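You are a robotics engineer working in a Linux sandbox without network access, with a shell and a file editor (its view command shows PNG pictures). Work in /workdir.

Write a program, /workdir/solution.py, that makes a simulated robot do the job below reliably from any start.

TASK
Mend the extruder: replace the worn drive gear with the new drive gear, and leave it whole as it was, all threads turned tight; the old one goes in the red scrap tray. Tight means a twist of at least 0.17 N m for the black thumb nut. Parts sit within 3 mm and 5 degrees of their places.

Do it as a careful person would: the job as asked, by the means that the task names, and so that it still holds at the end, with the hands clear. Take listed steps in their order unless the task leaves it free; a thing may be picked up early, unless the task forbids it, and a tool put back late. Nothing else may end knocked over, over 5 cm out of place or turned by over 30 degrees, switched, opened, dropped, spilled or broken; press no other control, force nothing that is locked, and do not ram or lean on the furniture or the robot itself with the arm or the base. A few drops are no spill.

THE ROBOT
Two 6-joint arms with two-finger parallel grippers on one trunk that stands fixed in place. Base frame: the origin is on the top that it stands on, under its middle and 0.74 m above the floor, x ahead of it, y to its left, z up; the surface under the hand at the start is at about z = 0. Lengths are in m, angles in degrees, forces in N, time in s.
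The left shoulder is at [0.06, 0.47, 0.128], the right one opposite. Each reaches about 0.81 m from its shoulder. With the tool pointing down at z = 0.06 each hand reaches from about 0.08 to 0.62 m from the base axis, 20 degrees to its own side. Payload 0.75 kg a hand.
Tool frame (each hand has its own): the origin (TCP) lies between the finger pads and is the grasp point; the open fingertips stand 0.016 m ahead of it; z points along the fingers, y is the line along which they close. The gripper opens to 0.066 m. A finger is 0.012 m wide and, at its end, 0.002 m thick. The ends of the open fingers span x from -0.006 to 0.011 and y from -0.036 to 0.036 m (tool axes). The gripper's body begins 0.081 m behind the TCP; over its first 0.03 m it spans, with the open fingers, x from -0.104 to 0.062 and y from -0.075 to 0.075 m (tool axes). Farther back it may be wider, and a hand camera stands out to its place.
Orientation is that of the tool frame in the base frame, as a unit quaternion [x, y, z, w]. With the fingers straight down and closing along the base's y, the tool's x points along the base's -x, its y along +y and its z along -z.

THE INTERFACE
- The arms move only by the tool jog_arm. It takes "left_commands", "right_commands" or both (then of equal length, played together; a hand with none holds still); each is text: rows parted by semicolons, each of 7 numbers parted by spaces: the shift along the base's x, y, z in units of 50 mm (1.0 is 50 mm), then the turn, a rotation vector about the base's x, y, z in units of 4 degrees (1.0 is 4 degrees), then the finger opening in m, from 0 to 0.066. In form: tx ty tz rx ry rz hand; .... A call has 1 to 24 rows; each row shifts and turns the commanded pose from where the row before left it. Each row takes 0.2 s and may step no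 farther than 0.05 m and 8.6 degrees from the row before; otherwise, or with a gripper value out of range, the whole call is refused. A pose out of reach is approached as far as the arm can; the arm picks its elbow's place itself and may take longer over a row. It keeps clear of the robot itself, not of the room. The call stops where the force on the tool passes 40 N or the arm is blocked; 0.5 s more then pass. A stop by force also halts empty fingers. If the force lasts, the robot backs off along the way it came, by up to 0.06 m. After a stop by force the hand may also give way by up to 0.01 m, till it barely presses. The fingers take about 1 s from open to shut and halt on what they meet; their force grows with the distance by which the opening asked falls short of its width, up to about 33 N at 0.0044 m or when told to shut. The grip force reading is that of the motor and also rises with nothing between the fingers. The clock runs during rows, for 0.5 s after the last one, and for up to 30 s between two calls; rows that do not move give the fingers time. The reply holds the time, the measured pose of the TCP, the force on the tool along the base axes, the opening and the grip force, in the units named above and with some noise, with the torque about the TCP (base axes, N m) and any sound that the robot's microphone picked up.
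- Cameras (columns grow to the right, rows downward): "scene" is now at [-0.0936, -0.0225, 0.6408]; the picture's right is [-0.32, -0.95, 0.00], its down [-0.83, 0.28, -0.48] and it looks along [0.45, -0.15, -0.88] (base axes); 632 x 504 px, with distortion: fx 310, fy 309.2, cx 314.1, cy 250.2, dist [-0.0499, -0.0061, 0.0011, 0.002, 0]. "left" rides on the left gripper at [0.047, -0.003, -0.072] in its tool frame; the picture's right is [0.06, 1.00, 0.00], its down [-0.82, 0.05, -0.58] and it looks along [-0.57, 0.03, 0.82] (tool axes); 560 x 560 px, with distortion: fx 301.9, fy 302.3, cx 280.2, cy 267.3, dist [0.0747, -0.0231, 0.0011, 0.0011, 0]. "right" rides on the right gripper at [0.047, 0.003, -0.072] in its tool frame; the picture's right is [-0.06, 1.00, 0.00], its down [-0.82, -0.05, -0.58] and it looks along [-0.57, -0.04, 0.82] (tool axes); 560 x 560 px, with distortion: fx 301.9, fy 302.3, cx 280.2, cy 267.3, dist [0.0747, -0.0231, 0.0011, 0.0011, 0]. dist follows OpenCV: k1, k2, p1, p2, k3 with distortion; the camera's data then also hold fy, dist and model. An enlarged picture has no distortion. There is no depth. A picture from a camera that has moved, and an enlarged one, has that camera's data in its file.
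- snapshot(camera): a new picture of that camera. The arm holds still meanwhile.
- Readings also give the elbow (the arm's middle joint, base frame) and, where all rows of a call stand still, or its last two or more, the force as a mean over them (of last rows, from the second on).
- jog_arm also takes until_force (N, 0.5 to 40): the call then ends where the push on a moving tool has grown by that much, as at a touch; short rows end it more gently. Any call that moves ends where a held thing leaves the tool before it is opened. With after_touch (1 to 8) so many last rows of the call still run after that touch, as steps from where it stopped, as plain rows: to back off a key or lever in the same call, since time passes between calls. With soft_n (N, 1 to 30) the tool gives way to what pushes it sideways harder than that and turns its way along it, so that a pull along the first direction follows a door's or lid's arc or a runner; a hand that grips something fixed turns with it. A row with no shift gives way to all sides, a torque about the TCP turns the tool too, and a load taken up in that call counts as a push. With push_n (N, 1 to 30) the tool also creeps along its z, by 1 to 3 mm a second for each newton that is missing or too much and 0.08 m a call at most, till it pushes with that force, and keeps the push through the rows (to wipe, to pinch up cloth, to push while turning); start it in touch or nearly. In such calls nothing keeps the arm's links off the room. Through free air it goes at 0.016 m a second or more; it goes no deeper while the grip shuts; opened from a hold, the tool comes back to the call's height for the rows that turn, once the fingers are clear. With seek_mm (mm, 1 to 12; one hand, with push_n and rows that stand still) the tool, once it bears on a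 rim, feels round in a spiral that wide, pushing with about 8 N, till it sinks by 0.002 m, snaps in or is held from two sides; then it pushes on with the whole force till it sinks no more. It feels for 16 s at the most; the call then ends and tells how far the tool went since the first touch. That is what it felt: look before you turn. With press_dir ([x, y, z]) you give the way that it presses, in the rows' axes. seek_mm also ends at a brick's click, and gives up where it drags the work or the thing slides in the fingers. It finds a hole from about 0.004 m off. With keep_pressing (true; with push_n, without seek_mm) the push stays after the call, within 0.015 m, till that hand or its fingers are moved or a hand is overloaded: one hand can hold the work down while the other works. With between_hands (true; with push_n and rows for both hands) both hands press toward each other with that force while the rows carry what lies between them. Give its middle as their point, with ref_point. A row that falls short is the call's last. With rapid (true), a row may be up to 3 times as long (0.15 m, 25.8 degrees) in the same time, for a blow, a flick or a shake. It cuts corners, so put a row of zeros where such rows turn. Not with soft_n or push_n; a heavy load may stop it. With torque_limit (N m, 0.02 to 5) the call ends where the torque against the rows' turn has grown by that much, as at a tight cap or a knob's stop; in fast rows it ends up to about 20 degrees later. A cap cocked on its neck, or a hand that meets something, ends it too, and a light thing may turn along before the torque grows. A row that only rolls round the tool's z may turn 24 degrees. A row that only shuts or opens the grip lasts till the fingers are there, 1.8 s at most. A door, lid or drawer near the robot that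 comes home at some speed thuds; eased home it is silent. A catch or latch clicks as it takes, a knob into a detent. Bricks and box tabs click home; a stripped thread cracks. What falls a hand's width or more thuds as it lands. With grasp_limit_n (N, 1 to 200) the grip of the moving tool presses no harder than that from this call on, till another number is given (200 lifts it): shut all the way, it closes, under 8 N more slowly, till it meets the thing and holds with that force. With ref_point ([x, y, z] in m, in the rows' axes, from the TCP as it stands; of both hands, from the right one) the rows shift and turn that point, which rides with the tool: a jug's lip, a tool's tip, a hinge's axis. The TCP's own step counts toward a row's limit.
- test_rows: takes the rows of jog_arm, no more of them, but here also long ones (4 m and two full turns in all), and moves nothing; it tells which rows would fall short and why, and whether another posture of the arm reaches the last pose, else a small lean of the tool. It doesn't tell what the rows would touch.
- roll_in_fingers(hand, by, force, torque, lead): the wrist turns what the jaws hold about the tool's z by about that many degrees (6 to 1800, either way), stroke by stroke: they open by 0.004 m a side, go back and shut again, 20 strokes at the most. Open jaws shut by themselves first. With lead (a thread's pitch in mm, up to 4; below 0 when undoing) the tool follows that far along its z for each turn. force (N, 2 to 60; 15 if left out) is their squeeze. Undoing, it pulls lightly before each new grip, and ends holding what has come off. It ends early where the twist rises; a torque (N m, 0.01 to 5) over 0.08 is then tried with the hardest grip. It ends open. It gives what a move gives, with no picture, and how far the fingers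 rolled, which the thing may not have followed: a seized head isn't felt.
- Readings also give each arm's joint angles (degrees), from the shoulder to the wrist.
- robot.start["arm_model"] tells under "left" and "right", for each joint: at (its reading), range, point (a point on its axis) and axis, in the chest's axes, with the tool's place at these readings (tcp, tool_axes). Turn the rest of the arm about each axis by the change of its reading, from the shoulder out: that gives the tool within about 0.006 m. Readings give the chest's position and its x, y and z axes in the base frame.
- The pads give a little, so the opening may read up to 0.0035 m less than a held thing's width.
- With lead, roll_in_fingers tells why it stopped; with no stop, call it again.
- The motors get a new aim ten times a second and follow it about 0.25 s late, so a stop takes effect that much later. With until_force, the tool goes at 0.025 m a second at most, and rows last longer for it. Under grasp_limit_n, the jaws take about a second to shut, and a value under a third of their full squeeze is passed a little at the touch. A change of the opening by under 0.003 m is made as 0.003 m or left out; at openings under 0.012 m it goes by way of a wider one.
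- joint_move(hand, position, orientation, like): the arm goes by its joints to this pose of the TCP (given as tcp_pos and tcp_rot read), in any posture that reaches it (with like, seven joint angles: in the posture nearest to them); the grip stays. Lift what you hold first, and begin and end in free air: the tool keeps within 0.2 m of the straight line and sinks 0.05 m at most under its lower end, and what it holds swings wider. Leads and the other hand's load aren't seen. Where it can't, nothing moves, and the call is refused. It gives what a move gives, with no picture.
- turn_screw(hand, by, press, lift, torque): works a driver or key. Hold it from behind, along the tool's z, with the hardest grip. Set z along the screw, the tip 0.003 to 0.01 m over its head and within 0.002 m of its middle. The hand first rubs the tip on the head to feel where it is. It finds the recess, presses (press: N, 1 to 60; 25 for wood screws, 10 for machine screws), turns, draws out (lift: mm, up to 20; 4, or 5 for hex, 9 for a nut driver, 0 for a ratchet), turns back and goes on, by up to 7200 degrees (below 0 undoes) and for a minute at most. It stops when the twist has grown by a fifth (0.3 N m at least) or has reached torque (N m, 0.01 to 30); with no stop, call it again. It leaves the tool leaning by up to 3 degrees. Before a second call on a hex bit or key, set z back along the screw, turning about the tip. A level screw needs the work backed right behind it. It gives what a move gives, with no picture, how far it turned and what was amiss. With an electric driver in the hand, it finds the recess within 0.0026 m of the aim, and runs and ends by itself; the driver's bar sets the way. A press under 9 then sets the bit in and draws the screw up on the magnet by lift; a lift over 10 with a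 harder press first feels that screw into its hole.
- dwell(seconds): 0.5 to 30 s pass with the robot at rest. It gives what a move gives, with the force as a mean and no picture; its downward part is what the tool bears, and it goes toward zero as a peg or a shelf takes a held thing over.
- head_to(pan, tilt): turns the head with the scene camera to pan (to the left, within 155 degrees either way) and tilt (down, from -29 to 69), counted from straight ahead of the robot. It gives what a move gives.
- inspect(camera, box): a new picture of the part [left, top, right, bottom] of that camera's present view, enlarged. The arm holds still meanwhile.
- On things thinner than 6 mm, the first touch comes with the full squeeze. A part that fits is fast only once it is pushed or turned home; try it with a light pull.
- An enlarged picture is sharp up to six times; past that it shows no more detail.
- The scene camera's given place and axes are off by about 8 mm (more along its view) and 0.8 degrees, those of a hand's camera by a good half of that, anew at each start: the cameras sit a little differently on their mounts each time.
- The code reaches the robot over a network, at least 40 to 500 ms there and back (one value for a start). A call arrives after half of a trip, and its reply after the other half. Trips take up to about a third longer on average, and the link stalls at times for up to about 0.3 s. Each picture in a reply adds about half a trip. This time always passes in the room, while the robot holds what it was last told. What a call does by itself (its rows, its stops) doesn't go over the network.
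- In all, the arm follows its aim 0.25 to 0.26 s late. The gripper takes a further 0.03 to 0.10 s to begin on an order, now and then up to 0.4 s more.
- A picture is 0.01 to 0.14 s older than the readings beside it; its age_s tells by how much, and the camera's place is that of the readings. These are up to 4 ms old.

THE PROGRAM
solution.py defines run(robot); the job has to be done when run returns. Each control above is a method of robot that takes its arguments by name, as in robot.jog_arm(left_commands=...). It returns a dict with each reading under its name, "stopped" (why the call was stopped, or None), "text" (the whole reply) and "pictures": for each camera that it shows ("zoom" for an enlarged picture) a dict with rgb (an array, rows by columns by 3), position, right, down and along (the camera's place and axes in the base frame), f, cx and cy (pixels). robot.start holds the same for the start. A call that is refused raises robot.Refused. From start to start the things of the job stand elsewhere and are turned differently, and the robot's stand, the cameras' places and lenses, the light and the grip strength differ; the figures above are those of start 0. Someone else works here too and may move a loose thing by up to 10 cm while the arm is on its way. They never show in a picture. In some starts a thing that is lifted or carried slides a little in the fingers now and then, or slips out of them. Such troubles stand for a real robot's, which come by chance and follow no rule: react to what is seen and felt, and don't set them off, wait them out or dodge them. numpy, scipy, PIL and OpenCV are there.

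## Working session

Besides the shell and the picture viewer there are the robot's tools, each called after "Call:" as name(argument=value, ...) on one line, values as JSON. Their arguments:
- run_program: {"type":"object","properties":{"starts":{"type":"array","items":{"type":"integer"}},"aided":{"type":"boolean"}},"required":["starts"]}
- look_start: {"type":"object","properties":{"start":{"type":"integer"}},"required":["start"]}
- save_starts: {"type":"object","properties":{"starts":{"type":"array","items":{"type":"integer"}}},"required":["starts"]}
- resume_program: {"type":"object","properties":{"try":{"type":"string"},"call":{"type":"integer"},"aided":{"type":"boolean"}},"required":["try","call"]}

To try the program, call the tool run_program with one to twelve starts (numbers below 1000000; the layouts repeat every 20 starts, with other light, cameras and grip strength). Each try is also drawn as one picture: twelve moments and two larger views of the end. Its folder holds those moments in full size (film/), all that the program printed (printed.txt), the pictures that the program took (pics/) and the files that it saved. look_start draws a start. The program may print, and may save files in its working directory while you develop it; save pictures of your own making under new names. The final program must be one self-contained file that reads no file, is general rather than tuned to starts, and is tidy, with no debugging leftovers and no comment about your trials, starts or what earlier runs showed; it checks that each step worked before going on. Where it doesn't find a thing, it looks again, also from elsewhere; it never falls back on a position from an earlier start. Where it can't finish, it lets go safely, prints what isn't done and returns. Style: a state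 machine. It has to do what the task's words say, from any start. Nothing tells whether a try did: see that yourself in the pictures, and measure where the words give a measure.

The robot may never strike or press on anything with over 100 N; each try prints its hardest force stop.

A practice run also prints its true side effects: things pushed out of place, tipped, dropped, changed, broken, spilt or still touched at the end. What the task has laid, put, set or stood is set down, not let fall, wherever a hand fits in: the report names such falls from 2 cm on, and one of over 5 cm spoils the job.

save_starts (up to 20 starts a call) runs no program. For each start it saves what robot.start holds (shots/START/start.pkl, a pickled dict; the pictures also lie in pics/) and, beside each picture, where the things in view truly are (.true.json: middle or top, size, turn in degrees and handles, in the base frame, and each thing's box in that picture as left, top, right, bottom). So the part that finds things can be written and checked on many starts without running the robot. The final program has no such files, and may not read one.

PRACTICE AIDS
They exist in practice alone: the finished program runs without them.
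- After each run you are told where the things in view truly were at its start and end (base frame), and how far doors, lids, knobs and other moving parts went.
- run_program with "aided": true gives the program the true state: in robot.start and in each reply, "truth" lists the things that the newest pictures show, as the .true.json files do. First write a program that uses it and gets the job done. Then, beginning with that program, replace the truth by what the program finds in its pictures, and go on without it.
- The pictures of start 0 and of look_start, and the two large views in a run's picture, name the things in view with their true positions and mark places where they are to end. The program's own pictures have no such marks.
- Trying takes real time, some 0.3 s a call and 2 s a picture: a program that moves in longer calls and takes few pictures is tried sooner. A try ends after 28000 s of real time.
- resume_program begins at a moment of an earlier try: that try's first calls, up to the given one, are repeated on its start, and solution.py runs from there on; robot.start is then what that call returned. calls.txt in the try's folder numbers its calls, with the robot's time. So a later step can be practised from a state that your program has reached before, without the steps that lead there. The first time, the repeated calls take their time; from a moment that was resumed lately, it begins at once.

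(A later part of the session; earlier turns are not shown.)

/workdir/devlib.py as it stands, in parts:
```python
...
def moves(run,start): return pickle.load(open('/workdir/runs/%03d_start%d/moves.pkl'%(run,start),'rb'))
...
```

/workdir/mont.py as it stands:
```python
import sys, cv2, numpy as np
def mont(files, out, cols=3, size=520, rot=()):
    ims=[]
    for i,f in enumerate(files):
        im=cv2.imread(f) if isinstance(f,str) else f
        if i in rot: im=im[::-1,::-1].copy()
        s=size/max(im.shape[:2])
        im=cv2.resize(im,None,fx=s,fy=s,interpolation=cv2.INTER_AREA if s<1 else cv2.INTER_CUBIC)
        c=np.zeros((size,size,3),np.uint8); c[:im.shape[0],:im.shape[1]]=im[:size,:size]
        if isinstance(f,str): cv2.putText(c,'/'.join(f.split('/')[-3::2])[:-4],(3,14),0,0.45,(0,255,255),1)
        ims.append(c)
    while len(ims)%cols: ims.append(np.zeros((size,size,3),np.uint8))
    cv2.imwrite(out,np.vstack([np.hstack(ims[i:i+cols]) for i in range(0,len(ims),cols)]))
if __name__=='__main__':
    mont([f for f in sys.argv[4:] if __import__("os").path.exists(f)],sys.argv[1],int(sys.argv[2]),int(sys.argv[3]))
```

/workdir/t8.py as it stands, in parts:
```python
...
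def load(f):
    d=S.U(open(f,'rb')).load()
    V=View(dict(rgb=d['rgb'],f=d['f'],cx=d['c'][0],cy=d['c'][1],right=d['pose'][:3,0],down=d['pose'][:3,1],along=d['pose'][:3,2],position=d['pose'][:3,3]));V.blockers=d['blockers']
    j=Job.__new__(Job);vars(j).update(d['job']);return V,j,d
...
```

View /workdir/tmp/m.png

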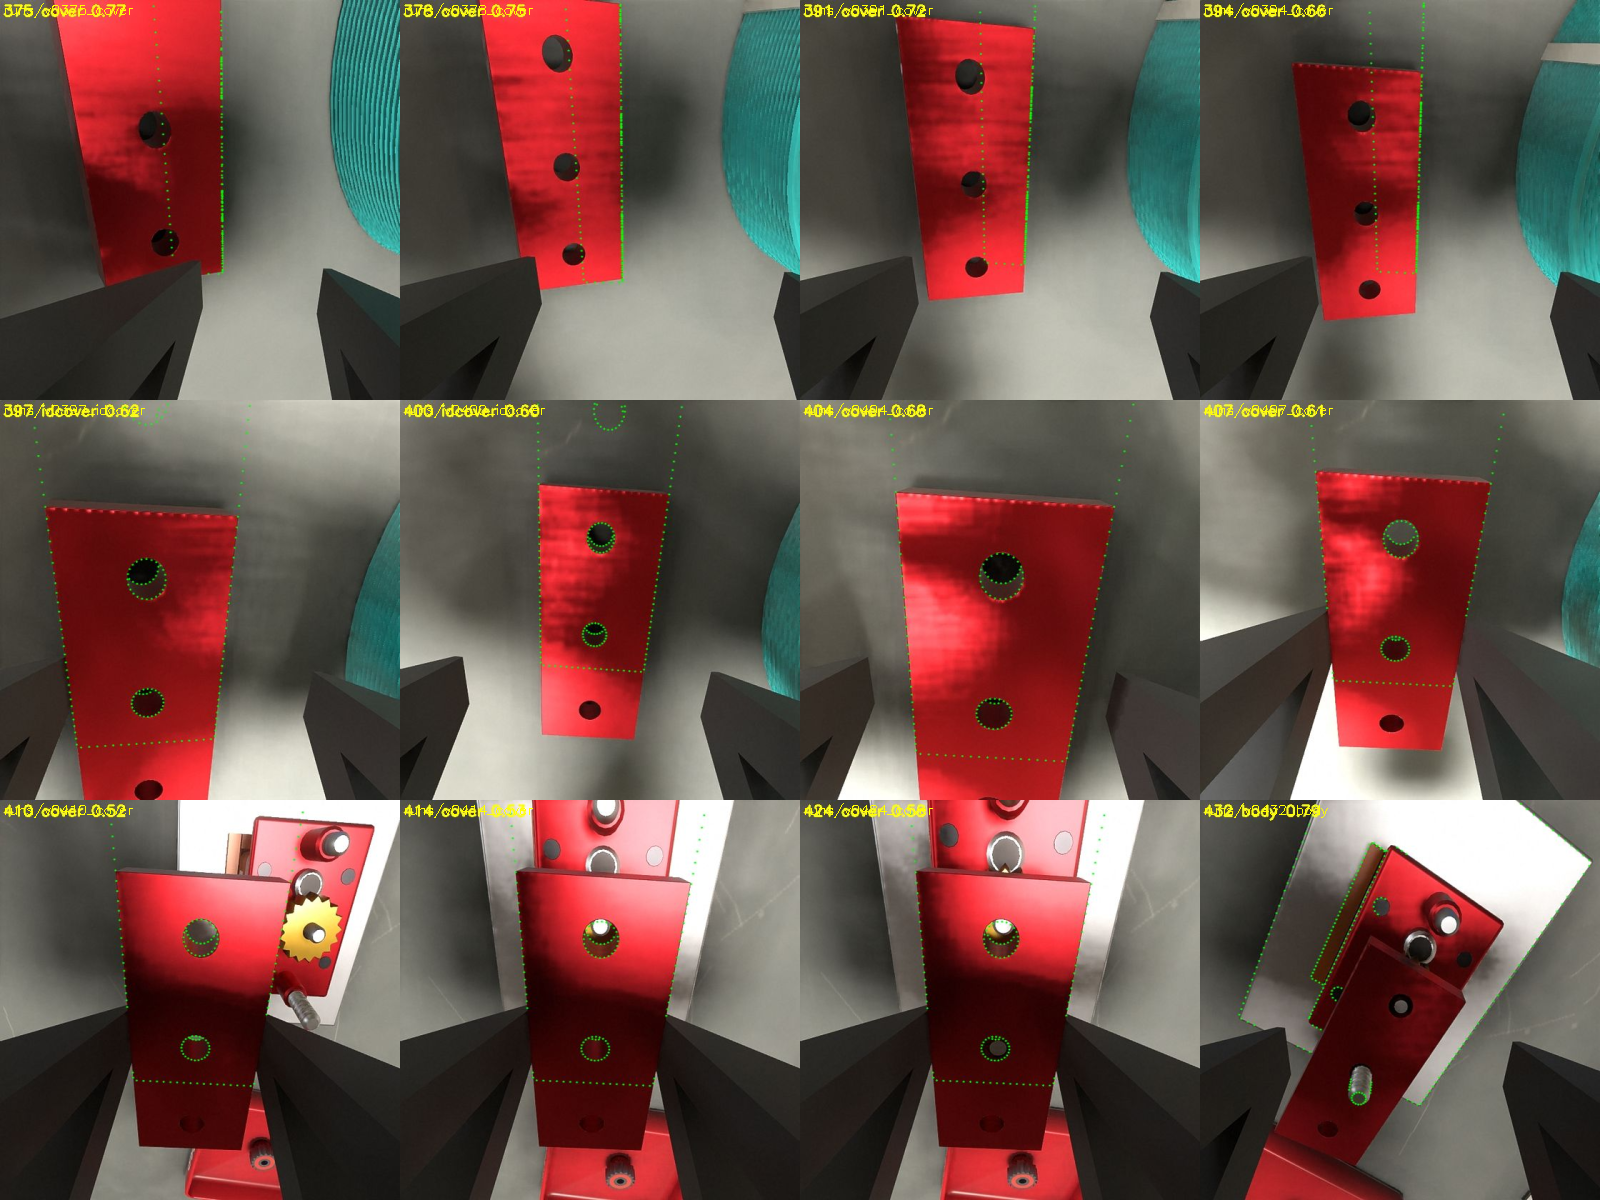

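```bash
cd /workdir; grep -E '^ (51[0-9]|52[0-9]|53[0-9]|54[0-9]|55[0-9]|560) ' runs/047_start21/log.txt | grep -v SAID | cut -c1-200; R=runs/047_start21; python3 mont.py tmp/m.png 4 400 $R/v0434_idthumbnut.jpg $R/v0458_idthumbnut.jpg $R/v0484_idthumbnut.jpg $R/v0493_idthumbnut.jpg $R/v0514_thumbnut.jpg $R/v0517_body.jpg $R/v0517_thumbnut.jpg $R/v0527_thumbnut.jpg $R/v0537_thumbnut.jpg $R/v0599_thumbnut.jpg $R/v0722_body.jpg $R/v0731_thumbnut.jpg
```

```text
 510  1036  part thumb nut 0.81 [-0.19  0.06 -0.1   0.38  0.23  0.26] ([0.11, 0.148, 0.027], 93.0, 1)
 510  1036  part thumb nut 0.81 [-0.    0.01 -0.    0.03 -0.    0.  ] ([0.11, 0.148, 0.027], 93.0, 1)
 510  1036  part thumb nut 0.81 [-1.45  0.05 -0.05  0.21  5.93  0.11] ([0.11, 0.148, 0.027], 93.0, 1)
 510  1036  part thumb nut 0.81 [ 1.45 -0.03 -0.09 -0.12 -5.95 -0.09] ([0.11, 0.148, 0.027], 93.0, 1)
 510  1036  held True [-0.29 -0.07 20.7 ] [ 0.46  0.01 -0.89] w 23.80
 510  1036 == fit thumb nut
 514  1046  part thumb nut 0.81 [-0.01  0.05 -0.04 -0.13  0.3  -5.21] ([0.276, -0.027, 0.132], 177.0, 5)
 514  1046  part thumb nut 0.81 [ 0.01  0.01  0.    0.03 -0.04 -0.02] ([0.276, -0.027, 0.132], 177.0, 5)
 514  1046  part thumb nut 0.77 [-0.3  -1.28 -0.15 -4.92  0.59  5.46] ([0.276, -0.027, 0.132], 177.0, 5)
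 514  1046  part thumb nut 0.81 [ 0.31  1.42 -0.01  5.76 -1.28 -0.46] ([0.276, -0.027, 0.132], 177.0, 5)
 514  1046  held True [-0.35 -0.06 20.72] [ 0.46  0.01 -0.89] w 23.80
 515  1046  locate 0.53 [-1.43  0.56 -1.04 -0.1   0.18  0.19]
 517  1053  locate 0.60 [ 0.41 -0.1   0.42 -0.46 -0.41 -0.22]
 517  1053  part thumb nut 0.78 [ 0.01  0.   -0.04  0.1  -0.09 -0.18] ([0.238, -0.024, 0.11], 177.0, 4)
 517  1053  part thumb nut 0.78 [-0.02 -0.   -0.   -0.02  0.08 -0.  ] ([0.238, -0.024, 0.11], 177.0, 4)
 517  1053  part thumb nut 0.78 [-0.35 -1.41 -0.13 -5.75  1.39  0.32] ([0.238, -0.024, 0.11], 177.0, 4)
 517  1053  part thumb nut 0.74 [ 0.19  0.02  0.11  0.4  -0.58  2.85] ([0.238, -0.024, 0.11], 177.0, 4)
 517  1053  held True [-0.37 -0.07 20.75] [ 0.47  0.01 -0.88] w 23.80
 522  1061    settle [ 1.52 -1.68 -1.09]
 523  1064    push [ 2.25 -1.96 -5.34] F [ 3.8 -5.3  5.4] tw -0.08 w 23.80 off [-2.71  2.3  15.22  0.99  1.1  -0.01]
 524  1067    push [ 2.75 -2.56 -4.07] F [-2.   2.6 -0.3] tw 0.07 w 23.80 off [-3.12  2.91 13.93  1.03  0.8  -0.  ]
 525  1070    push [ 1.52 -2.51 -3.28] F [-4.3 11.5  1.6] tw -0.01 w 23.80 off [-1.94  2.87 13.07  1.08  1.01 -0.01]
 526  1073    push [ 1.81 -2.63 -4.48] F [-0.4  2.1  0.3] tw 0.04 w 23.80 off [-2.16  3.03 13.39  1.18  0.79 -0.  ]
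 527  1073  part thumb nut 0.85 [-0.03 -0.04  0.1  -0.33  0.25  0.25] ([0.233, -0.021, 0.109], 174.0, 1)
 527  1073  part thumb nut 0.84 [-0.03 -0.   -0.02  0.08  0.08  5.3 ] ([0.233, -0.021, 0.109], 174.0, 1)
 527  1073  part thumb nut 0.85 [-0.41 -1.39 -0.09 -5.69  1.67  0.13] ([0.233, -0.021, 0.109], 174.0, 1)
 527  1073  part thumb nut 0.80 [ 0.44  1.02 -0.1   3.68 -2.35 -9.69] ([0.233, -0.021, 0.109], 174.0, 1)
 527  1073  held True [-0.28 -0.04 20.68] [ 0.46  0.01 -0.89] w 23.80
 533  1083    settle [ 2.73 -1.88 -5.71]
 534  1086    push [ 2.46 -0.72 -3.42] F [ 2.6 -4.9 10.7] tw -0.11 w 23.80 off [-2.76  1.16 13.24  1.44  0.89 -0.  ]
 535  1089    push [ 2.48 -1.53 -5.64] F [ 1.7 -1.9  3.3] tw -0.03 w 23.80 off [-2.84  1.96 14.71  1.38  1.02 -0.01]
 536  1092    push [ 1.74 -2.2  -4.7 ] F [ 5.  -8.1  4.1] tw -0.08 w 23.80 off [-1.97  2.59 14.53  1.31  0.73 -0.  ]
 537  1092  part thumb nut 0.85 [-0.02  0.04 -0.02  0.23 -0.01  5.38] ([0.234, -0.022, 0.11], 170.0, 2)
 537  1092  part thumb nut 0.85 [-0.    0.   -0.01  0.01  0.01 -0.  ] ([0.234, -0.022, 0.11], 170.0, 2)
 537  1092  part thumb nut 0.85 [-0.37 -1.41 -0.1  -5.77  1.51  0.11] ([0.234, -0.022, 0.11], 170.0, 2)
 537  1092  part thumb nut 0.78 [ 0.38  0.87 -0.06  3.29 -1.56 -0.02] ([0.234, -0.022, 0.11], 170.0, 2)
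 537  1092  held True [-0.32 -0.01 20.68] [ 0.46  0.01 -0.89] w 23.80
 543  1102    settle [ 1.66 -1.98 -4.77]
 544  1105    push [ 1.47 -0.99 -7.16] F [ 3.6 -6.5  4.5] tw -0.13 w 23.80 off [-1.76  1.4  17.07  0.75  0.47 -0.  ]
 545  1108    push [ 2.04 -1.12 -5.5 ] F [ 2.5 -6.3  3. ] tw 0.05 w 23.80 off [-2.33  1.48 15.43  0.58  0.37 -0.  ]
 546  1112    push [ 2.33 -0.78 -3.87] F [-3.3  6.7  1.9] tw -0.17 w 23.80 off [-2.72  1.32 13.73  1.11  0.64 -0.  ]
 547  1112  part thumb nut 0.85 [ 0.   -0.    0.02  0.01  0.01  0.13] ([0.233, -0.023, 0.109], 167.0, 1)
 547  1112  part thumb nut 0.85 [-0.  0.  0.  0.  0.  0.] ([0.233, -0.023, 0.109], 167.0, 1)
 547  1112  part thumb nut 0.85 [-0.45 -1.38 -0.09 -5.64  1.82  0.08] ([0.233, -0.023, 0.109], 167.0, 1)
 547  1112  part thumb nut 0.78 [ 0.43  0.95 -0.07  3.68 -1.73 -0.02] ([0.233, -0.023, 0.109], 167.0, 1)
 547  1112  held True [-0.31 -0.01 20.67] [ 0.46  0.01 -0.89] w 23.80
 553  1121    settle [ 1.84 -1.58 -4.55]
 554  1124    push [ 2.93 -1.91 -3.98] F [ 2.1 -4.5  2.1] tw -0.02 w 23.80 off [-2.93  2.22 13.88  0.97  0.77 -0.  ]
 555  1127    push [ 2.93 -1.78 -3.78] F [ 1.3 -3.3  2.6] tw -0.10 w 23.80 off [-2.87  2.09 13.54  0.96  0.54 -0.  ]
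 556  1130    push [ 2.21 -0.42 -3.69] F [-8.6 15.6  1.4] tw 0.03 w 23.80 off [-2.29  0.75 13.13  0.95  0.82 -0.  ]
 557  1130  part thumb nut 0.84 [-0.04  0.01  0.01  0.03  0.19  0.1 ] ([0.233, -0.023, 0.109], 165.0, 1)
 557  1130  part thumb nut 0.84 [-0.    0.   -0.    0.01  0.02 -0.  ] ([0.233, -0.023, 0.109], 165.0, 1)
 557  1130  part thumb nut 0.84 [-0.46 -1.36 -0.09 -5.54  2.2  -5.16] ([0.233, -0.023, 0.109], 165.0, 1)
 557  1130  part thumb nut 0.78 [ 0.5   0.92 -0.07  3.51 -2.   -0.02] ([0.233, -0.023, 0.109], 165.0, 1)
 557  1130  held True [-0.31  0.03 20.66] [ 0.46  0.   -0.89] w 23.80
 560  1135  locate 0.59 [-0.12  0.36 -0.14 -0.01  0.07 -0.  ]
 560  1135  part thumb nut 0.82 [ 0.01 -0.04 -0.08 -0.18  0.   -5.35] ([0.233, -0.023, 0.114], 164.0, 2)
 560  1135  part thumb nut 0.82 [ 0.   -0.   -0.01 -0.01 -0.01 -0.03] ([0.233, -0.023, 0.114], 164.0, 2)
 560  1135  part thumb nut 0.82 [-0.63 -1.3  -0.1  -5.32  2.54  0.11] ([0.233, -0.023, 0.114], 164.0, 2)
 560  1135  part thumb nut 0.81 [ 0.36  0.35  0.04  1.81 -1.36  2.69] ([0.233, -0.023, 0.114], 164.0, 2)
 560  1135  held True [-0.31 -0.   20.75] [ 0.46  0.   -0.89] w 23.80
```

```bash
cd /workdir; cat t5.py; python3 t5.py 047 21 511 537
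```

```text
import sys,pickle,numpy as np
np.set_printoptions(precision=2,suppress=True,linewidth=200)
r,s,a,b=map(int,sys.argv[1:5])
for m in pickle.load(open('runs/%03d_start%d/moves.pkl'%(r,s),'rb')):
    if a<=m['n']<=b:
        J=m['J'];print(m['n'],m['side'][0],int(m['free']),'want',(J@(m['way'][-1]-m['q0']))[:3],'miss',(J@(m['q']-m['way'][-1]))[:3],'lead0',(J@(m['aim0']-m['q0']))[:3],'lead',(J@(m['aim']-m['q']))[:3],(m['aim']-m['q'])[:3],'lag',m['lag'][[0,1,2,7,8]],m['stopped'] and 'STOP')
511 l 1 want [ -2.73  16.98 107.99] miss [-1.46 -1.82  0.04] lead0 [-7.95 -3.06 11.32] lead [-6.73 -0.95 12.07] [-0.47 -2.36  1.07] lag [-0.24 -0.7   0.79  1.11  0.3 ] None
513 l 1 want [ 173.32 -135.71   18.69] miss [ 0.73  2.56 -2.07] lead0 [-4.27 -0.18 18.86] lead [-5.53 -2.74  8.02] [ 0.49 -3.35  4.97] lag [-0.41 -0.95  0.99  1.11  0.3 ] None
516 l 1 want [-41.67   6.67 -17.49] miss [ 3.28 -0.16 -4.31] lead0 [-5.04 -0.15  7.49] lead [-7.19 -1.22  1.52] [ 0.75 -2.61  4.84] lag [-0.13 -1.48  1.39  1.11  0.3 ] None
518 l 1 want [-3.07  0.48  1.49] miss [ 2.56 -1.63  2.73] lead0 [-6.97 -0.74  1.65] lead [-8.1  -0.29 19.35] [ 0.8  -4.73  5.12] lag [ 0.14 -2.37  2.04  1.1   0.3 ] None
519 l 1 want [-2.56  1.8  -2.75] miss [-0.09  1.1   1.27] lead0 [-8.02 -0.01 19.12] lead [-7.5  -0.73 18.56] [ 0.73 -4.24  4.36] lag [ 0.28 -2.58  2.64  1.09  0.31] None
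520 l 1 want [ 0.07 -1.11 -1.26] miss [0.09 1.49 1.2 ] lead0 [-7.54 -0.74 18.55] lead [-8.37 -0.5  17.73] [ 0.76 -4.23  4.48] lag [ 0.33 -2.6   2.81  1.09  0.31] None
521 l 1 want [-0.09 -1.48 -1.21] miss [-1.1   1.39  1.17] lead0 [-8.37 -0.47 17.71] lead [-7.84  0.04 17.01] [ 0.69 -4.2   4.55] lag [ 0.38 -2.62  2.93  1.09  0.31] None
522 l 1 want [ 1.1  -1.39 -1.18] miss [-1.4   1.82  1.  ] lead0 [-7.83  0.05 16.97] lead [-7.73 -0.08 16.64] [ 0.7  -4.13  4.5 ] lag [ 0.4  -2.61  3.    1.09  0.31] None
523 l 0 want [ 1.51 -1.85 -6.56] miss [-2.11  2.15  5.28] lead0 [-7.57 -0.02 16.61] lead [-6.97 -0.29  2.37] [ 0.68 -2.6   4.67] lag [ 0.4  -2.59  3.    1.09  0.31] None
524 l 0 want [ 2.15 -2.08 -5.26] miss [-2.54  2.67  3.98] lead0 [-6.95 -0.25  2.35] lead [-6.52 -0.79  3.65] [ 0.57 -2.6   4.47] lag [ 0.4  -2.59  3.    1.09  0.31] None
525 l 0 want [ 2.74 -2.71 -4.14] miss [-1.37  2.66  3.21] lead0 [-6.44 -0.9   3.65] lead [-5.67 -3.12 -1.41] [ 0.64 -1.58  3.75] lag [ 0.4  -2.59  3.    1.09  0.31] None
526 l 0 want [ 1.4  -2.67 -4.07] miss [-1.59  2.78  4.41] lead0 [-5.72 -3.19 -1.43] lead [-7.47 -1.05  3.27] [ 0.63 -2.63  4.62] lag [ 0.4  -2.59  3.    1.09  0.31] None
528 l 1 want [0.12 0.07 4.48] miss [-2.8   2.11  4.22] lead0 [-7.88 -1.79  2.96] lead [-3.79 -2.75  7.19] [ 0.37 -2.58  3.71] lag [ 0.4  -2.59  3.    1.09  0.31] None
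529 l 1 want [ 4.69 -4.9  -6.62] miss [-1.87  1.7   6.99] lead0 [-3.68 -2.55  7.46] lead [-7.08 -0.6   1.5 ] [ 0.58 -2.64  4.91] lag [ 0.39 -2.61  2.88  1.09  0.32] None
530 l 1 want [ 1.88 -1.7  -7.  ] miss [-2.04  1.82  6.56] lead0 [-7.08 -0.6   1.49] lead [-7.09 -0.47  1.85] [ 0.58 -2.68  4.91] lag [ 0.4  -2.65  2.96  1.09  0.31] None
531 l 1 want [ 2.05 -1.82 -6.57] miss [-2.31  1.86  6.27] lead0 [-7.09 -0.45  1.85] lead [-6.91 -0.35  2.2 ] [ 0.54 -2.68  4.83] lag [ 0.41 -2.68  3.    1.09  0.31] None
532 l 1 want [ 2.31 -1.86 -6.27] miss [-2.41  1.95  5.98] lead0 [-6.91 -0.35  2.19] lead [-6.78 -0.44  2.73] [ 0.54 -2.73  4.81] lag [ 0.4  -2.71  3.    1.09  0.3 ] None
533 l 1 want [ 2.42 -1.95 -5.98] miss [-2.6   2.12  5.66] lead0 [-6.77 -0.42  2.72] lead [-6.55 -0.59  3.24] [ 0.51 -2.7   4.67] lag [ 0.4  -2.73  3.    1.09  0.3 ] None
534 l 0 want [  2.64  -2.07 -11.24] miss [-2.31  0.94  3.35] lead0 [-6.42 -0.55  3.34] lead [-5.91  0.93 -3.99] [ 0.33 -2.12  5.08] lag [ 0.39 -2.74  3.    1.09  0.3 ] None
535 l 0 want [ 2.55 -1.04 -4.24] miss [-2.41  1.86  5.64] lead0 [-5.86  0.8  -4.04] lead [-6.54 -0.46  3.52] [ 0.5  -2.73  4.68] lag [ 0.39 -2.74  3.    1.09  0.3 ] None
536 l 0 want [ 2.5  -1.79 -4.87] miss [-1.59  2.42  4.67] lead0 [-6.53 -0.48  3.5 ] lead [-7.36 -1.05  4.48] [ 0.53 -2.76  4.58] lag [ 0.39 -2.74  3.    1.09  0.3 ] None
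```

View /workdir/tmp/m.png

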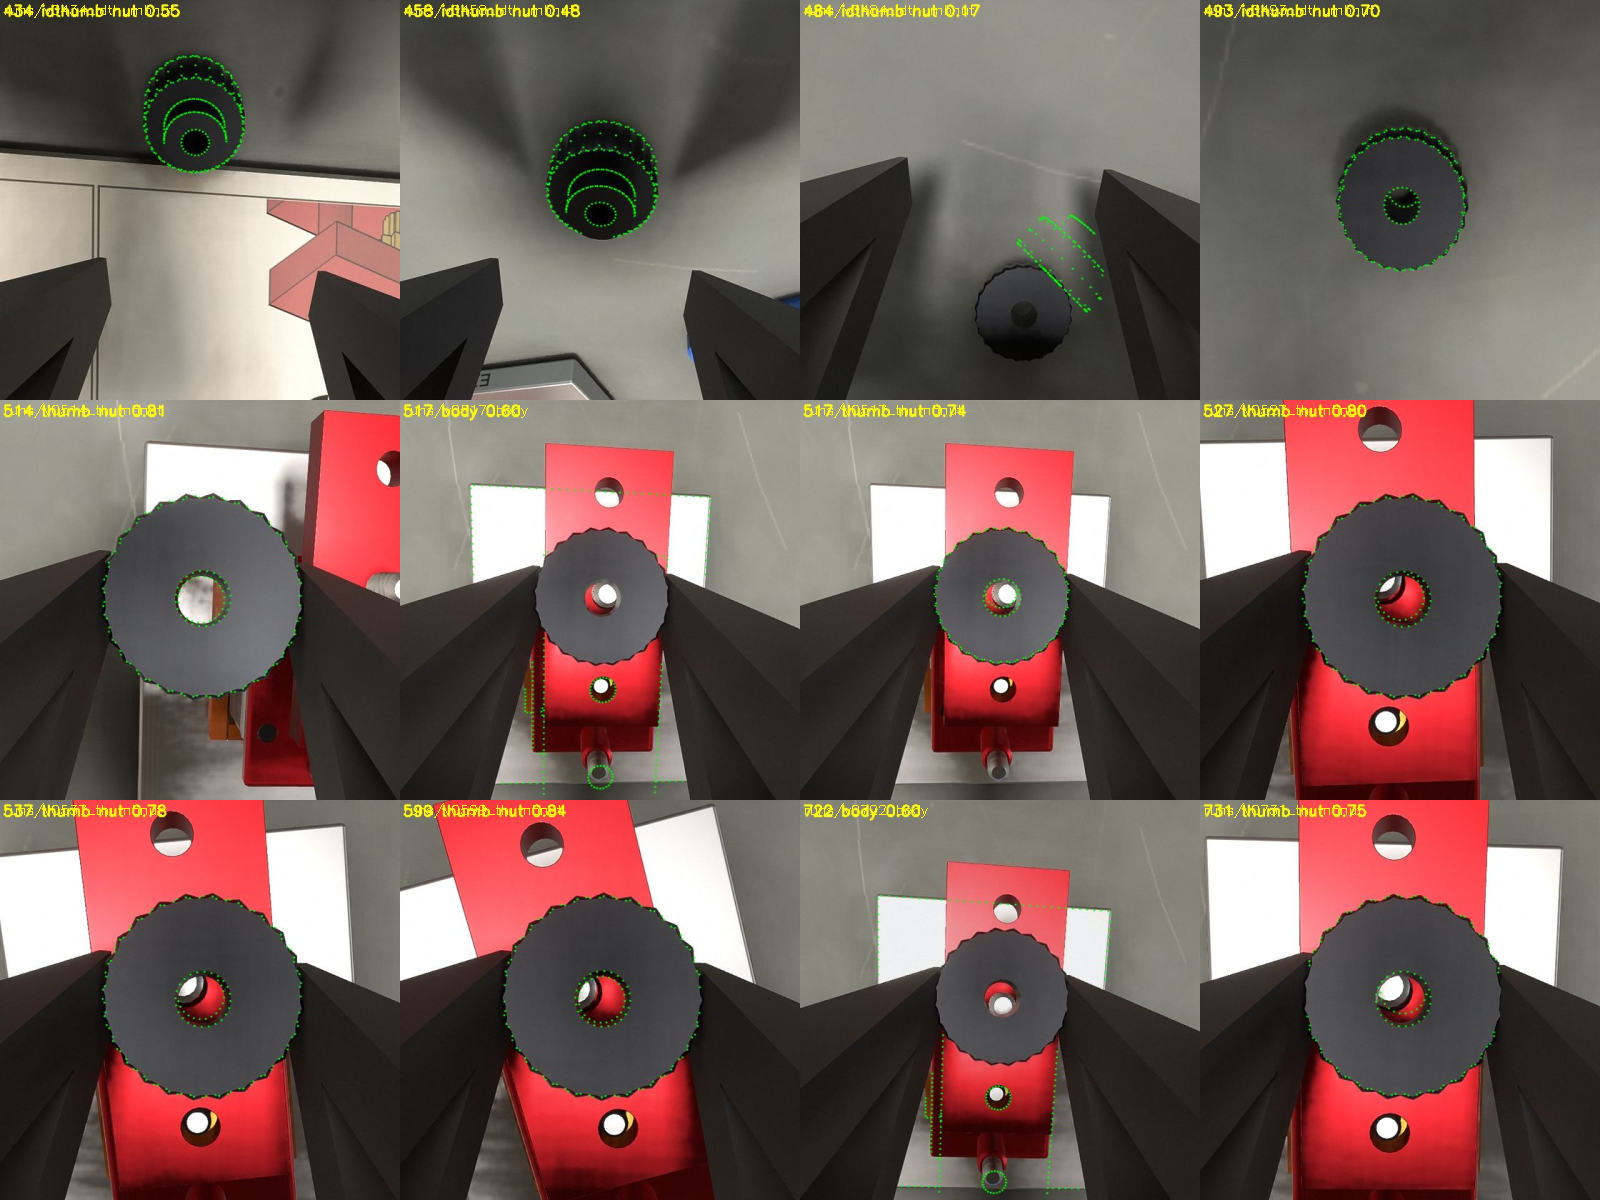

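```bash
cd /workdir; python3 t5.py 047 21 376 460 | cut -c1-220; grep -A22 '^#384 ' runs/047_start21/texts.txt | cut -c1-400
```

```text
376 l 1 want [-15.24   4.52  90.22] miss [ 0.01  2.23 -1.09] lead0 [ 3.07  0.15 13.  ] lead [ 3.97 -1.56 14.23] [ 0.16 -1.4  -0.88] lag [-0.11 -0.38 -0.4   1.03  0.32] None
377 l 1 want [-12.11  11.66 -69.74] miss [-1.57 -1.17  1.79] lead0 [ 6.23 -3.17 13.26] lead [ 3.37  2.2  -3.48] [-0.06  0.88  0.08] lag [ 0.06 -0.42 -0.54  1.03  0.32] None
379 l 1 want [  2.8    3.96 -36.93] miss [-0.15  0.81 -0.83] lead0 [ 2.45  2.75 -4.1 ] lead [ 1.96  0.6  -2.42] [ 0.18  0.62 -0.02] lag [-0.07 -0.18 -0.57  1.04  0.32] None
380 l 1 want [ 0.05 -1.08 -8.32] miss [ 2.07 -0.14  5.42] lead0 [ 1.88  0.47 -2.43] lead [-0.18  0.47 -7.83] [0.14 1.29 0.27] lag [-0.05 -0.33 -0.56  1.04  0.32] None
381 l 1 want [-2.09  0.13 -5.42] miss [ 2.35 -0.4   5.18] lead0 [-0.22  0.44 -7.83] lead [ -1.83   1.08 -10.88] [0.15 1.78 0.25] lag [-0.03  0.1  -0.4   1.04  0.32] None
382 l 1 want [-2.36  0.4  -5.18] miss [ 2.47 -0.55  4.98] lead0 [ -1.84   1.08 -10.89] lead [ -3.31   1.87 -13.7 ] [0.21 2.17 0.35] lag [-0.02  0.5  -0.26  1.04  0.32] None
383 l 1 want [-2.47  0.56 -4.98] miss [ 2.51 -0.85  5.16] lead0 [ -3.3    1.86 -13.7 ] lead [ -4.71   2.84 -16.74] [0.08 2.56 0.47] lag [-0.02  0.88 -0.12  1.04  0.32] None
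384 l 1 want [-2.5   0.84 -5.17] miss [ 2.92 -0.53  5.94] lead0 [ -4.68   2.82 -16.76] lead [ -4.68   2.82 -16.76] [0.08 2.56 0.47] lag [-0.02  1.27  0.03  1.04  0.32] STOP
385 l 1 want [-24.93   7.39 115.94] miss [ 8.07 -3.14  6.22] lead0 [  0.83   0.01 -17.41] lead [-1.25 -0.05 -6.08] [0.17 0.7  0.35] lag [-0.02  1.27  0.03  1.04  0.32] None
386 l 1 want [-106.9    -1.45   54.69] miss [3.26 0.35 3.33] lead0 [-0.43 -0.2  -5.  ] lead [-5.35 -2.69 -7.44] [-1.12 -0.32  1.56] lag [0.44 1.76 0.7  1.04 0.32] None
390 l 1 want [  40.43   -7.78 -124.26] miss [-2.89  1.23 -1.3 ] lead0 [-7.69  2.99 -7.73] lead [ -5.38   1.31 -12.39] [ 0.43  2.14 -0.13] lag [0.15 0.69 0.52 1.04 0.32] None
392 l 1 want [-9.67  3.31 75.86] miss [ 1.75 -0.69 -0.34] lead0 [ -3.49  -0.57 -12.62] lead [-3.01 -0.24  3.4 ] [ 0.32 -0.06 -0.79] lag [ 0.07  0.77 -0.07  1.05  0.32] None
393 l 1 want [ -8.5   10.19 -70.65] miss [-1.88  1.39  0.1 ] lead0 [-1.84 -0.3   3.27] lead [ -4.88   1.65 -11.26] [ 0.3   2.09 -0.3 ] lag [ 0.08  0.74 -0.12  1.05  0.31] None
395 l 1 want [ -1.25   4.72 -36.15] miss [-1.53 -0.14  1.03] lead0 [ -6.     2.03 -11.28] lead [ -4.86   2.12 -10.91] [ 0.35  2.18 -0.45] lag [ 0.14  0.83 -0.44  1.05  0.31] None
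396 l 1 want [  1.31   0.01 -10.14] miss [-0.8  -0.23  0.58] lead0 [ -5.09   2.3  -10.98] lead [ -5.07   1.7  -10.48] [ 0.5   2.17 -0.56] lag [ 0.15  0.95 -0.71  1.06  0.31] None
398 l 1 want [-24.64   6.39 122.01] miss [ 1.92 -2.09 -0.41] lead0 [ -2.49  -0.31 -10.11] lead [-2.35  1.41  6.5 ] [ 0.29 -0.43 -0.87] lag [ 0.14  0.99 -0.85  1.05  0.31] None
399 l 1 want [-10.94   2.85 -79.47] miss [-1.66 -0.35  0.65] lead0 [-1.38  0.1   6.23] lead [-4.62  1.79 -9.08] [ 0.25  1.92 -0.44] lag [ 0.1   0.67 -0.65  1.06  0.31] None
401 l 1 want [ -0.64   1.23 -36.42] miss [-1.28 -0.38  0.55] lead0 [-5.6   2.05 -9.26] lead [-4.49  2.01 -9.37] [ 0.31  2.04 -0.57] lag [ 0.1   0.84 -0.81  1.06  0.3 ] None
402 l 1 want [ 1.17  0.33 -9.63] miss [-0.39 -0.87  1.22] lead0 [-4.72  2.06 -9.46] lead [ -4.57   1.86 -10.58] [ 0.41  2.13 -0.42] lag [ 0.12  0.96 -0.95  1.06  0.3 ] None
403 l 1 want [ 0.38  0.86 -1.21] miss [ 0.11 -0.75  0.67] lead0 [ -4.6    1.84 -10.62] lead [-2.97  1.41 -4.79] [ 0.46  1.21 -0.55] lag [ 0.08  1.13 -0.98  1.06  0.3 ] None
406 l 1 want [-0.48  0.31 20.29] miss [ 0.37  0.22 -1.92] lead0 [-2.91  1.35 -4.39] lead [ 2.31 -0.94  6.39] [ 0.42 -0.15 -1.35] lag [ 0.08  1.16 -0.95  1.06  0.3 ] None
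408 l 1 want [-18.3    7.85 113.37] miss [ 2.64 -0.74 -0.56] lead0 [0.07 0.48 7.56] lead [-1.88  0.85  7.89] [ 0.48 -0.38 -1.16] lag [ 0.13  0.95 -0.92  1.08  0.3 ] None
409 l 1 want [-419.16 -264.57  -49.05] miss [ 2.86  6.26 -2.29] lead0 [-2.09  3.08  9.47] lead [-2.41 -1.52 -0.2 ] [ 0.23  1.84 -3.09] lag [ 0.2   0.69 -0.79  1.08  0.3 ] None
412 l 1 want [ 37.92  -7.48 -17.32] miss [ 0.18  0.89 -5.33] lead0 [-2.61 -1.04 -0.83] lead [ -1.68   3.17 -10.15] [-0.03  2.07 -1.72] lag [ 0.12  1.21 -1.36  1.08  0.3 ] None
415 l 1 want [-0.53 -0.39  3.03] miss [ 1.36 -0.14 -3.1 ] lead0 [ -1.65   3.06 -10.25] lead [-1.63  3.28 11.76] [-0.09 -0.58 -1.24] lag [ 0.04  0.8  -1.51  1.07  0.3 ] None
416 l 1 want [-1.33  0.06  3.06] miss [ 1.23 -1.1  -3.18] lead0 [-1.63  3.27 11.75] lead [-1.83  2.45  7.16] [-0.01  0.55 -2.36] lag [ 0.1   0.57 -1.51  1.09  0.29] None
417 l 1 want [-1.24  1.11  3.21] miss [-0.15  0.58 -2.9 ] lead0 [-1.84  2.45  7.22] lead [-1.72  1.27  6.7 ] [ 0.11  0.52 -2.21] lag [ 0.09  0.55 -1.42  1.09  0.28] None
418 l 1 want [ 0.15 -0.58  2.9 ] miss [ 0.04  0.36 -2.5 ] lead0 [-1.72  1.28  6.7 ] lead [-2.78  1.13  6.45] [ 0.22  0.52 -2.16] lag [ 0.09  0.55 -1.46  1.09  0.28] None
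419 l 1 want [-0.04 -0.36  2.5 ] miss [ 0.31  0.12 -1.79] lead0 [-2.78  1.15  6.44] lead [-3.04  1.4   5.84] [ 0.24  0.54 -2.07] lag [ 0.08  0.55 -1.48  1.09  0.28] None
420 l 0 want [-0.32 -0.13 -3.99] miss [0.32 0.01 2.62] lead0 [-3.02  1.35  5.83] lead [-2.84  3.84 -1.57] [ 0.1   0.62 -0.82] lag [ 0.09  0.56 -1.49  1.09  0.28] None
421 l 0 want [-0.32 -0.01 -4.  ] miss [0.4  0.05 4.02] lead0 [-2.84  3.84 -1.58] lead [-2.92  3.8  -2.98] [ 0.11  0.62 -0.54] lag [ 0.09  0.56 -1.49  1.09  0.28] None
422 l 0 want [-0.42  0.01 -4.  ] miss [ 0.45 -0.74  1.46] lead0 [-2.92  3.79 -3.04] lead [-2.6   3.51  1.04] [ 0.09  0.83 -1.71] lag [ 0.09  0.56 -1.49  1.09  0.28] None
423 l 0 want [-0.5   0.87 -4.02] miss [-0.24 -0.72 -1.76] lead0 [-2.56  3.43  1.03] lead [-1.87  3.4   4.25] [ 0.02  0.55 -1.82] lag [ 0.09  0.56 -1.49  1.09  0.28] None
425 l 0 want [ 0.09  0.25 -5.05] miss [-0.09 -0.29  0.63] lead0 [-1.84  3.34  4.24] lead [-2.01  2.93  1.86] [ 0.11  0.81 -1.82] lag [ 0.09  0.56 -1.49  1.09  0.28] None
426 l 0 want [ 0.02  0.43 -4.98] miss [-0.13 -0.57 -0.49] lead0 [-1.97  2.84  1.83] lead [-1.94  3.13  2.95] [ 0.1   0.53 -1.53] lag [ 0.09  0.56 -1.49  1.09  0.28] None
427 l 0 want [ 0.16  0.46 -5.06] miss [-0.34 -0.29  0.53] lead0 [-1.92  3.08  2.95] lead [-1.71  2.8   1.94] [ 0.09  0.8  -1.82] lag [ 0.09  0.56 -1.49  1.09  0.28] None
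429 l 1 want [-0.18  0.66 25.08] miss [ 0.47  0.66 -4.89] lead0 [-2.03  2.85  2.05] lead [-2.22  0.98 19.04] [ 0.08 -0.87 -2.13] lag [ 0.09  0.56 -1.49  1.09  0.28] None
430 l 1 want [-0.28  0.84 26.7 ] miss [-0.39  0.59 -4.08] lead0 [-2.61  2.08 19.07] lead [-1.8   1.6  12.67] [ 0.11  0.16 -2.72] lag [ 0.09  0.11 -1.59  1.09  0.29] None
431 l 1 want [ 3.09 25.36  5.27] miss [-0.84 -2.13 -4.13] lead0 [-1.52  0.91 12.75] lead [-1.47  4.67 11.64] [-0.61 -0.95 -0.66] lag [ 0.09  0.14 -1.65  1.09  0.29] None
433 l 1 want [111.86  23.35 -61.95] miss [ 1.58 -0.01  7.06] lead0 [ 0.32  5.22 10.06] lead [-3.29  5.25 -9.77] [-0.84 -1.43  3.69] lag [-0.09 -0.44 -1.45  1.09  0.29] None
435 l 1 want [-5.87  7.54 73.16] miss [ 0.93 -2.26 -0.18] lead0 [ -0.74   2.17 -10.11] lead [-3.25  2.73 15.5 ] [-0.78 -4.36  3.92] lag [-0.02 -0.56  0.07  1.1   0.28] None
436 l 1 want [-14.59  11.74 -77.31] miss [-0.81  0.53  4.13] lead0 [-5.1   3.68 16.23] lead [ -3.48   2.7  -11.64] [-0.79 -0.66  2.74] lag [-0.15 -1.05  0.48  1.1   0.28] None
438 l 1 want [ -1.08   0.88 -40.43] miss [-1.37 -0.69 -0.77] lead0 [ -4.13   3.95 -11.18] lead [ -4.52   3.21 -10.61] [-0.83 -0.78  2.75] lag [-0.2  -0.94  1.02  1.11  0.28] None
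439 l 1 want [ 1.32  0.59 -8.28] miss [-0.91 -0.78  4.69] lead0 [ -4.59   3.37 -10.46] lead [-3.4   2.01 -4.95] [-0.86 -1.22  2.53] lag [-0.28 -1.25  1.52  1.11  0.27] None
440 l 1 want [ 0.9   0.8  -4.67] miss [-0.09 -1.02  4.09] lead0 [-3.4   2.02 -4.9 ] lead [-3.93  2.19 -4.6 ] [-0.85 -1.38  2.74] lag [-0.36 -1.34  1.72  1.11  0.27] None
441 l 1 want [ 0.1   1.01 -4.1 ] miss [-0.14 -0.75  3.81] lead0 [-3.94  2.2  -4.6 ] lead [-4.    2.   -4.63] [-0.89 -1.42  2.79] lag [-0.4  -1.42  1.93  1.11  0.27] None
442 l 1 want [ 0.14  0.76 -3.8 ] miss [-0.04 -0.61  3.49] lead0 [-4.   2.  -4.6] lead [-4.17  1.84 -4.54] [-0.88 -1.48  2.89] lag [-0.44 -1.48  2.08  1.12  0.27] None
443 l 1 want [ 0.04  0.62 -3.48] miss [ 0.05 -1.04  2.99] lead0 [-4.17  1.86 -4.49] lead [-4.36  2.23 -4.22] [-0.89 -1.53  2.89] lag [-0.46 -1.52  2.2   1.12  0.27] None
445 l 1 want [ 0.13  0.91 -2.56] miss [-0.35 -0.65  1.98] lead0 [-4.37  2.25 -4.22] lead [-4.06  2.15 -3.52] [-0.87 -1.58  2.9 ] lag [-0.49 -1.56  2.31  1.12  0.27] None
447 l 1 want [-0.03  0.27 20.17] miss [ 0.58  0.5  -6.73] lead0 [-3.97  1.76 -3.6 ] lead [-3.9  -3.48 18.23] [-0.54 -3.55  2.28] lag [-0.52 -1.58  2.37  1.12  0.27] None
449 l 1 want [ -9.06  12.07 109.03] miss [ 2.8  -4.4  -1.45] lead0 [-4.44 -1.79 17.9 ] lead [-5.23  2.8  19.9 ] [-0.64 -4.41  3.34] lag [-0.51 -2.23  2.42  1.13  0.26] None
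450 l 1 want [-187.45  235.33 -121.22] miss [1.28 9.43 6.76] lead0 [-5.11 10.49  8.05] lead [ -4.13   3.61 -12.73] [-1.    0.49  1.56] lag [-0.51 -2.75  2.73  1.13  0.26] None
452 l 1 want [ -2.21  -8.36 -23.72] miss [0.26 2.99 0.42] lead0 [ -4.04   4.7  -12.48] lead [-4.97 -0.4  -9.44] [-0.86  0.64  0.66] lag [-0.64 -0.81  1.36  1.14  0.26] None
453 l 0 want [-0.3  -2.98 -2.55] miss [ 0.38  2.42 -0.38] lead0 [-4.96 -0.29 -9.46] lead [-5.02 -1.26 -8.77] [-0.87  0.59  0.6 ] lag [-0.65 -0.64  1.11  1.14  0.27] None
454 l 0 want [-0.46 -2.4  -2.55] miss [0.46 0.89 0.35] lead0 [-5.02 -1.13 -8.8 ] lead [-5.09  0.4  -9.53] [-0.89  0.52  0.82] lag [-0.65 -0.64  1.11  1.14  0.27] None
455 l 0 want [-0.57 -0.62 -2.29] miss [1.25 0.85 2.08] lead0 [-5.1   0.47 -9.44] lead [-5.78  2.13 -6.57] [-0.89 -0.36  1.33] lag [-0.65 -0.64  1.11  1.14  0.27] None
457 l 1 want [-0.16  1.32 25.25] miss [0.14 0.11 1.37] lead0 [-5.59  0.88 -6.62] lead [-4.99 -2.78  3.09] [-0.93 -1.46  0.63] lag [-0.65 -0.64  1.11  1.14  0.27] None
459 l 1 want [-5.11 16.31 96.94] miss [-0.31 -2.47 -1.53] lead0 [-5.36 -2.99  2.67] lead [-4.62 -0.3   4.54] [-1.03 -1.95  0.72] lag [-0.66 -0.39  1.09  1.13  0.27] None
460 l 1 want [-19.36  -1.12 -66.55] miss [ 2.45  5.55 -3.69] lead0 [-2.44  4.44 -0.74] lead [ -5.65   3.55 -11.73] [-0.11 -0.12  1.6 ] lag [-0.66 -0.76  1.18  1.13  0.27] None
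#384 jog_arm {'left_commands': '-0.0200 0.0460 -0.0580 0.0500 0.1100 0.0900 0.0476;0.0000 0.0000 0.0000 0.0000 0.0000 0.0000 0.0476;0.0000 0.0000 0.0000 0.0000 0.0000 0.0000 0.0476'}
t: 755.5
left_tcp_pos: [0.3743, 0.3346, 0.0348]
left_tcp_rot: [0.512, 0.841, 0.143, 0.1]
left_wrist_force: [1.4, -1.0, 3.8]
left_mean force: [-6.45, -2.06, 38.97]
left_wrist_torque: [0.21, 0.34, 0.19]
left_opening: 0.0472
left_grasp_force: 0.0
left_joint angles: [33.0, 3.5, 0.0, 128.7, -26.9, 39.7, -10.0]
left_elbow: [0.125, 0.4282, 0.424]
right_tcp_pos: [0.2706, -0.3383, 0.2055]
right_tcp_rot: [0.028, 0.999, 0.021, -0.028]
right_wrist_force: [-0.2, -0.2, 0.1]
right_mean force: [-0.09, 0.01, -0.05]
right_wrist_torque: [0.0, -0.02, -0.01]
right_opening: 0.0337
right_grasp_force: 0.0
right_joint angles: [29.0, -19.7, 0.0, 114.7, 3.7, 86.7, 32.0]
right_elbow: [0.0201, -0.4921, 0.4309]
left joints allow a turn about the tool's z of: [160.0, -180.0]
chest position: [-0.0001, 0.0001, 0.128]
chest axes: [[1.0, 0.0, 0.0001], [0.0, 1.0, 0.0001], [-0.0001, -0.0001, 1.0]]
```

```bash
cd /workdir; grep -l joint_move *.py src_v*/*.py runs/*/calls.txt runs/*/solution.py 2>/dev/null | head; ls runs/047_start21 | grep -v -E '^(v0|snap|id_)'; grep -B1 -A6 STOP runs/045_start0/log.txt | cut -c1-200 | head -40; python3 - <<'E'
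import pickle,glob,numpy as np
np.set_printoptions(precision=2,suppress=True,linewidth=200)
for f in sorted(glob.glob('runs/045_*/moves.pkl')):
    M=pickle.load(open(f,'rb'))
    for s in('left','right'):
        L=np.array([m['lag'] for m in M if m['side']==s])
        if len(L)>30: print(f[5:16],s,len(L),'mean',L.mean(0)[:9],'sd',L.std(0)[:6])
E
```

```text
ctl.py
ctl_old.py
runs/006_start2/calls.txt
runs/007_start2/calls.txt
runs/008_start2/calls.txt
runs/009_start2/calls.txt
runs/010_start2/calls.txt
runs/011_start2/calls.txt
runs/012_start2/calls.txt
runs/013_start1/calls.txt
calls.txt
film
film.png
log.txt
moves.pkl
pics
printed.txt
solution.py
texts.txt
views.pkl
 357   734    push [0. 0. 0.] F [ 0.6 -0.9 -0.6] tw 0.04 w 23.70
 358   739 STOP stopped in row 15 (right hand): the torque grew by the amount asked; the commanded pose is now the measured one
 358   739    spin -300.00 roll 45.50 F [ -8.9 -14.7  -3.8] tw -0.15 w 22.80
 359   741    push [ 0.   -0.01 -0.  ] F [ -7.8 -12.4  -4.7] tw -0.13 w 22.80
 362   744  locate 0.74 [-0.15  0.05 -0.24  0.24 -0.23  0.  ]
 362   744  height thumb nut 0 ([0.31, -0.02, 0.096], -1.0, 0)
 363   746    settle [-0.13  0.7   0.27]
 364   747  grip 23.50 0 [ 1.02  0.   21.21] [ 322.31    1.46    0.82 -111.1     0.61] ([0.318, 0.003, 0.051], -110.0, 0)
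045_start0/ left 73 mean [-0.11 -0.97 -0.56  0.03  0.03 -0.11  0.1   1.11  0.23] sd [0.08 0.32 0.24 0.38 0.3  0.22]
045_start0/ right 133 mean [-0.07 -1.25 -0.13  0.09 -0.32 -0.03  0.12  1.13  0.21] sd [0.12 0.39 0.39 0.31 0.48 0.25]
045_start13 left 38 mean [-0.1  -1.04 -0.69  0.56  0.29 -0.37  0.11  1.13  0.22] sd [0.12 0.2  0.29 0.41 0.3  0.23]
045_start13 right 205 mean [-0.   -1.36  0.09 -0.08 -0.34 -0.02  0.15  1.23  0.18] sd [0.13 0.42 0.33 0.43 0.37 0.25]
045_start14 left 97 mean [ 0.24 -1.03 -0.43  0.01 -0.03  0.18  0.12  0.96  0.28] sd [0.13 0.3  0.27 0.32 0.36 0.2 ]
045_start14 right 141 mean [ 0.01 -1.22 -0.19  0.14 -0.33  0.1   0.12  1.09  0.25] sd [0.16 0.39 0.31 0.31 0.45 0.32]
045_start15 left 42 mean [-0.02 -0.93 -0.9   0.35  0.58 -0.02  0.11  1.05  0.24] sd [0.04 0.26 0.32 0.25 0.38 0.06]
045_start15 right 220 mean [ 0.09 -1.03 -0.03 -0.06 -0.5   0.15  0.14  0.93  0.27] sd [0.15 0.44 0.4  0.32 0.53 0.3 ]
045_start16 left 38 mean [-0.08 -0.95 -0.87  0.51  0.08 -0.17  0.11  1.08  0.27] sd [0.12 0.18 0.27 0.39 0.24 0.17]
045_start16 right 197 mean [ 0.08 -1.1  -0.05 -0.16 -0.59  0.14  0.13  1.17  0.14] sd [0.13 0.29 0.25 0.35 0.41 0.25]
045_start17 left 144 mean [ 0.02 -1.08 -0.23 -0.01 -0.26  0.05  0.14  0.96  0.32] sd [0.14 0.31 0.26 0.29 0.37 0.27]
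045_start17 right 78 mean [-0.   -1.29 -0.07 -0.03 -0.53  0.07  0.11  1.12  0.22] sd [0.22 0.46 0.4  0.31 0.53 0.28]
045_start18 left 96 mean [-0.18 -0.96 -0.47  0.03  0.44  0.17  0.23  1.06  0.3 ] sd [0.29 0.26 0.25 0.39 0.32 0.7 ]
045_start18 right 195 mean [ 0.04 -1.11 -0.21 -0.03 -0.24  0.01  0.16  1.05  0.3 ] sd [0.12 0.27 0.27 0.22 0.37 0.2 ]
045_start19 left 226 mean [ 0.04 -1.28 -0.3   0.13 -0.05 -0.12  0.1   1.12  0.27] sd [0.16 0.31 0.24 0.43 0.36 0.35]
045_start19 right 33 mean [ 0.18 -0.79 -0.3  -0.4  -0.11  0.19  0.1   1.04  0.27] sd [0.11 0.24 0.08 0.2  0.15 0.13]
```

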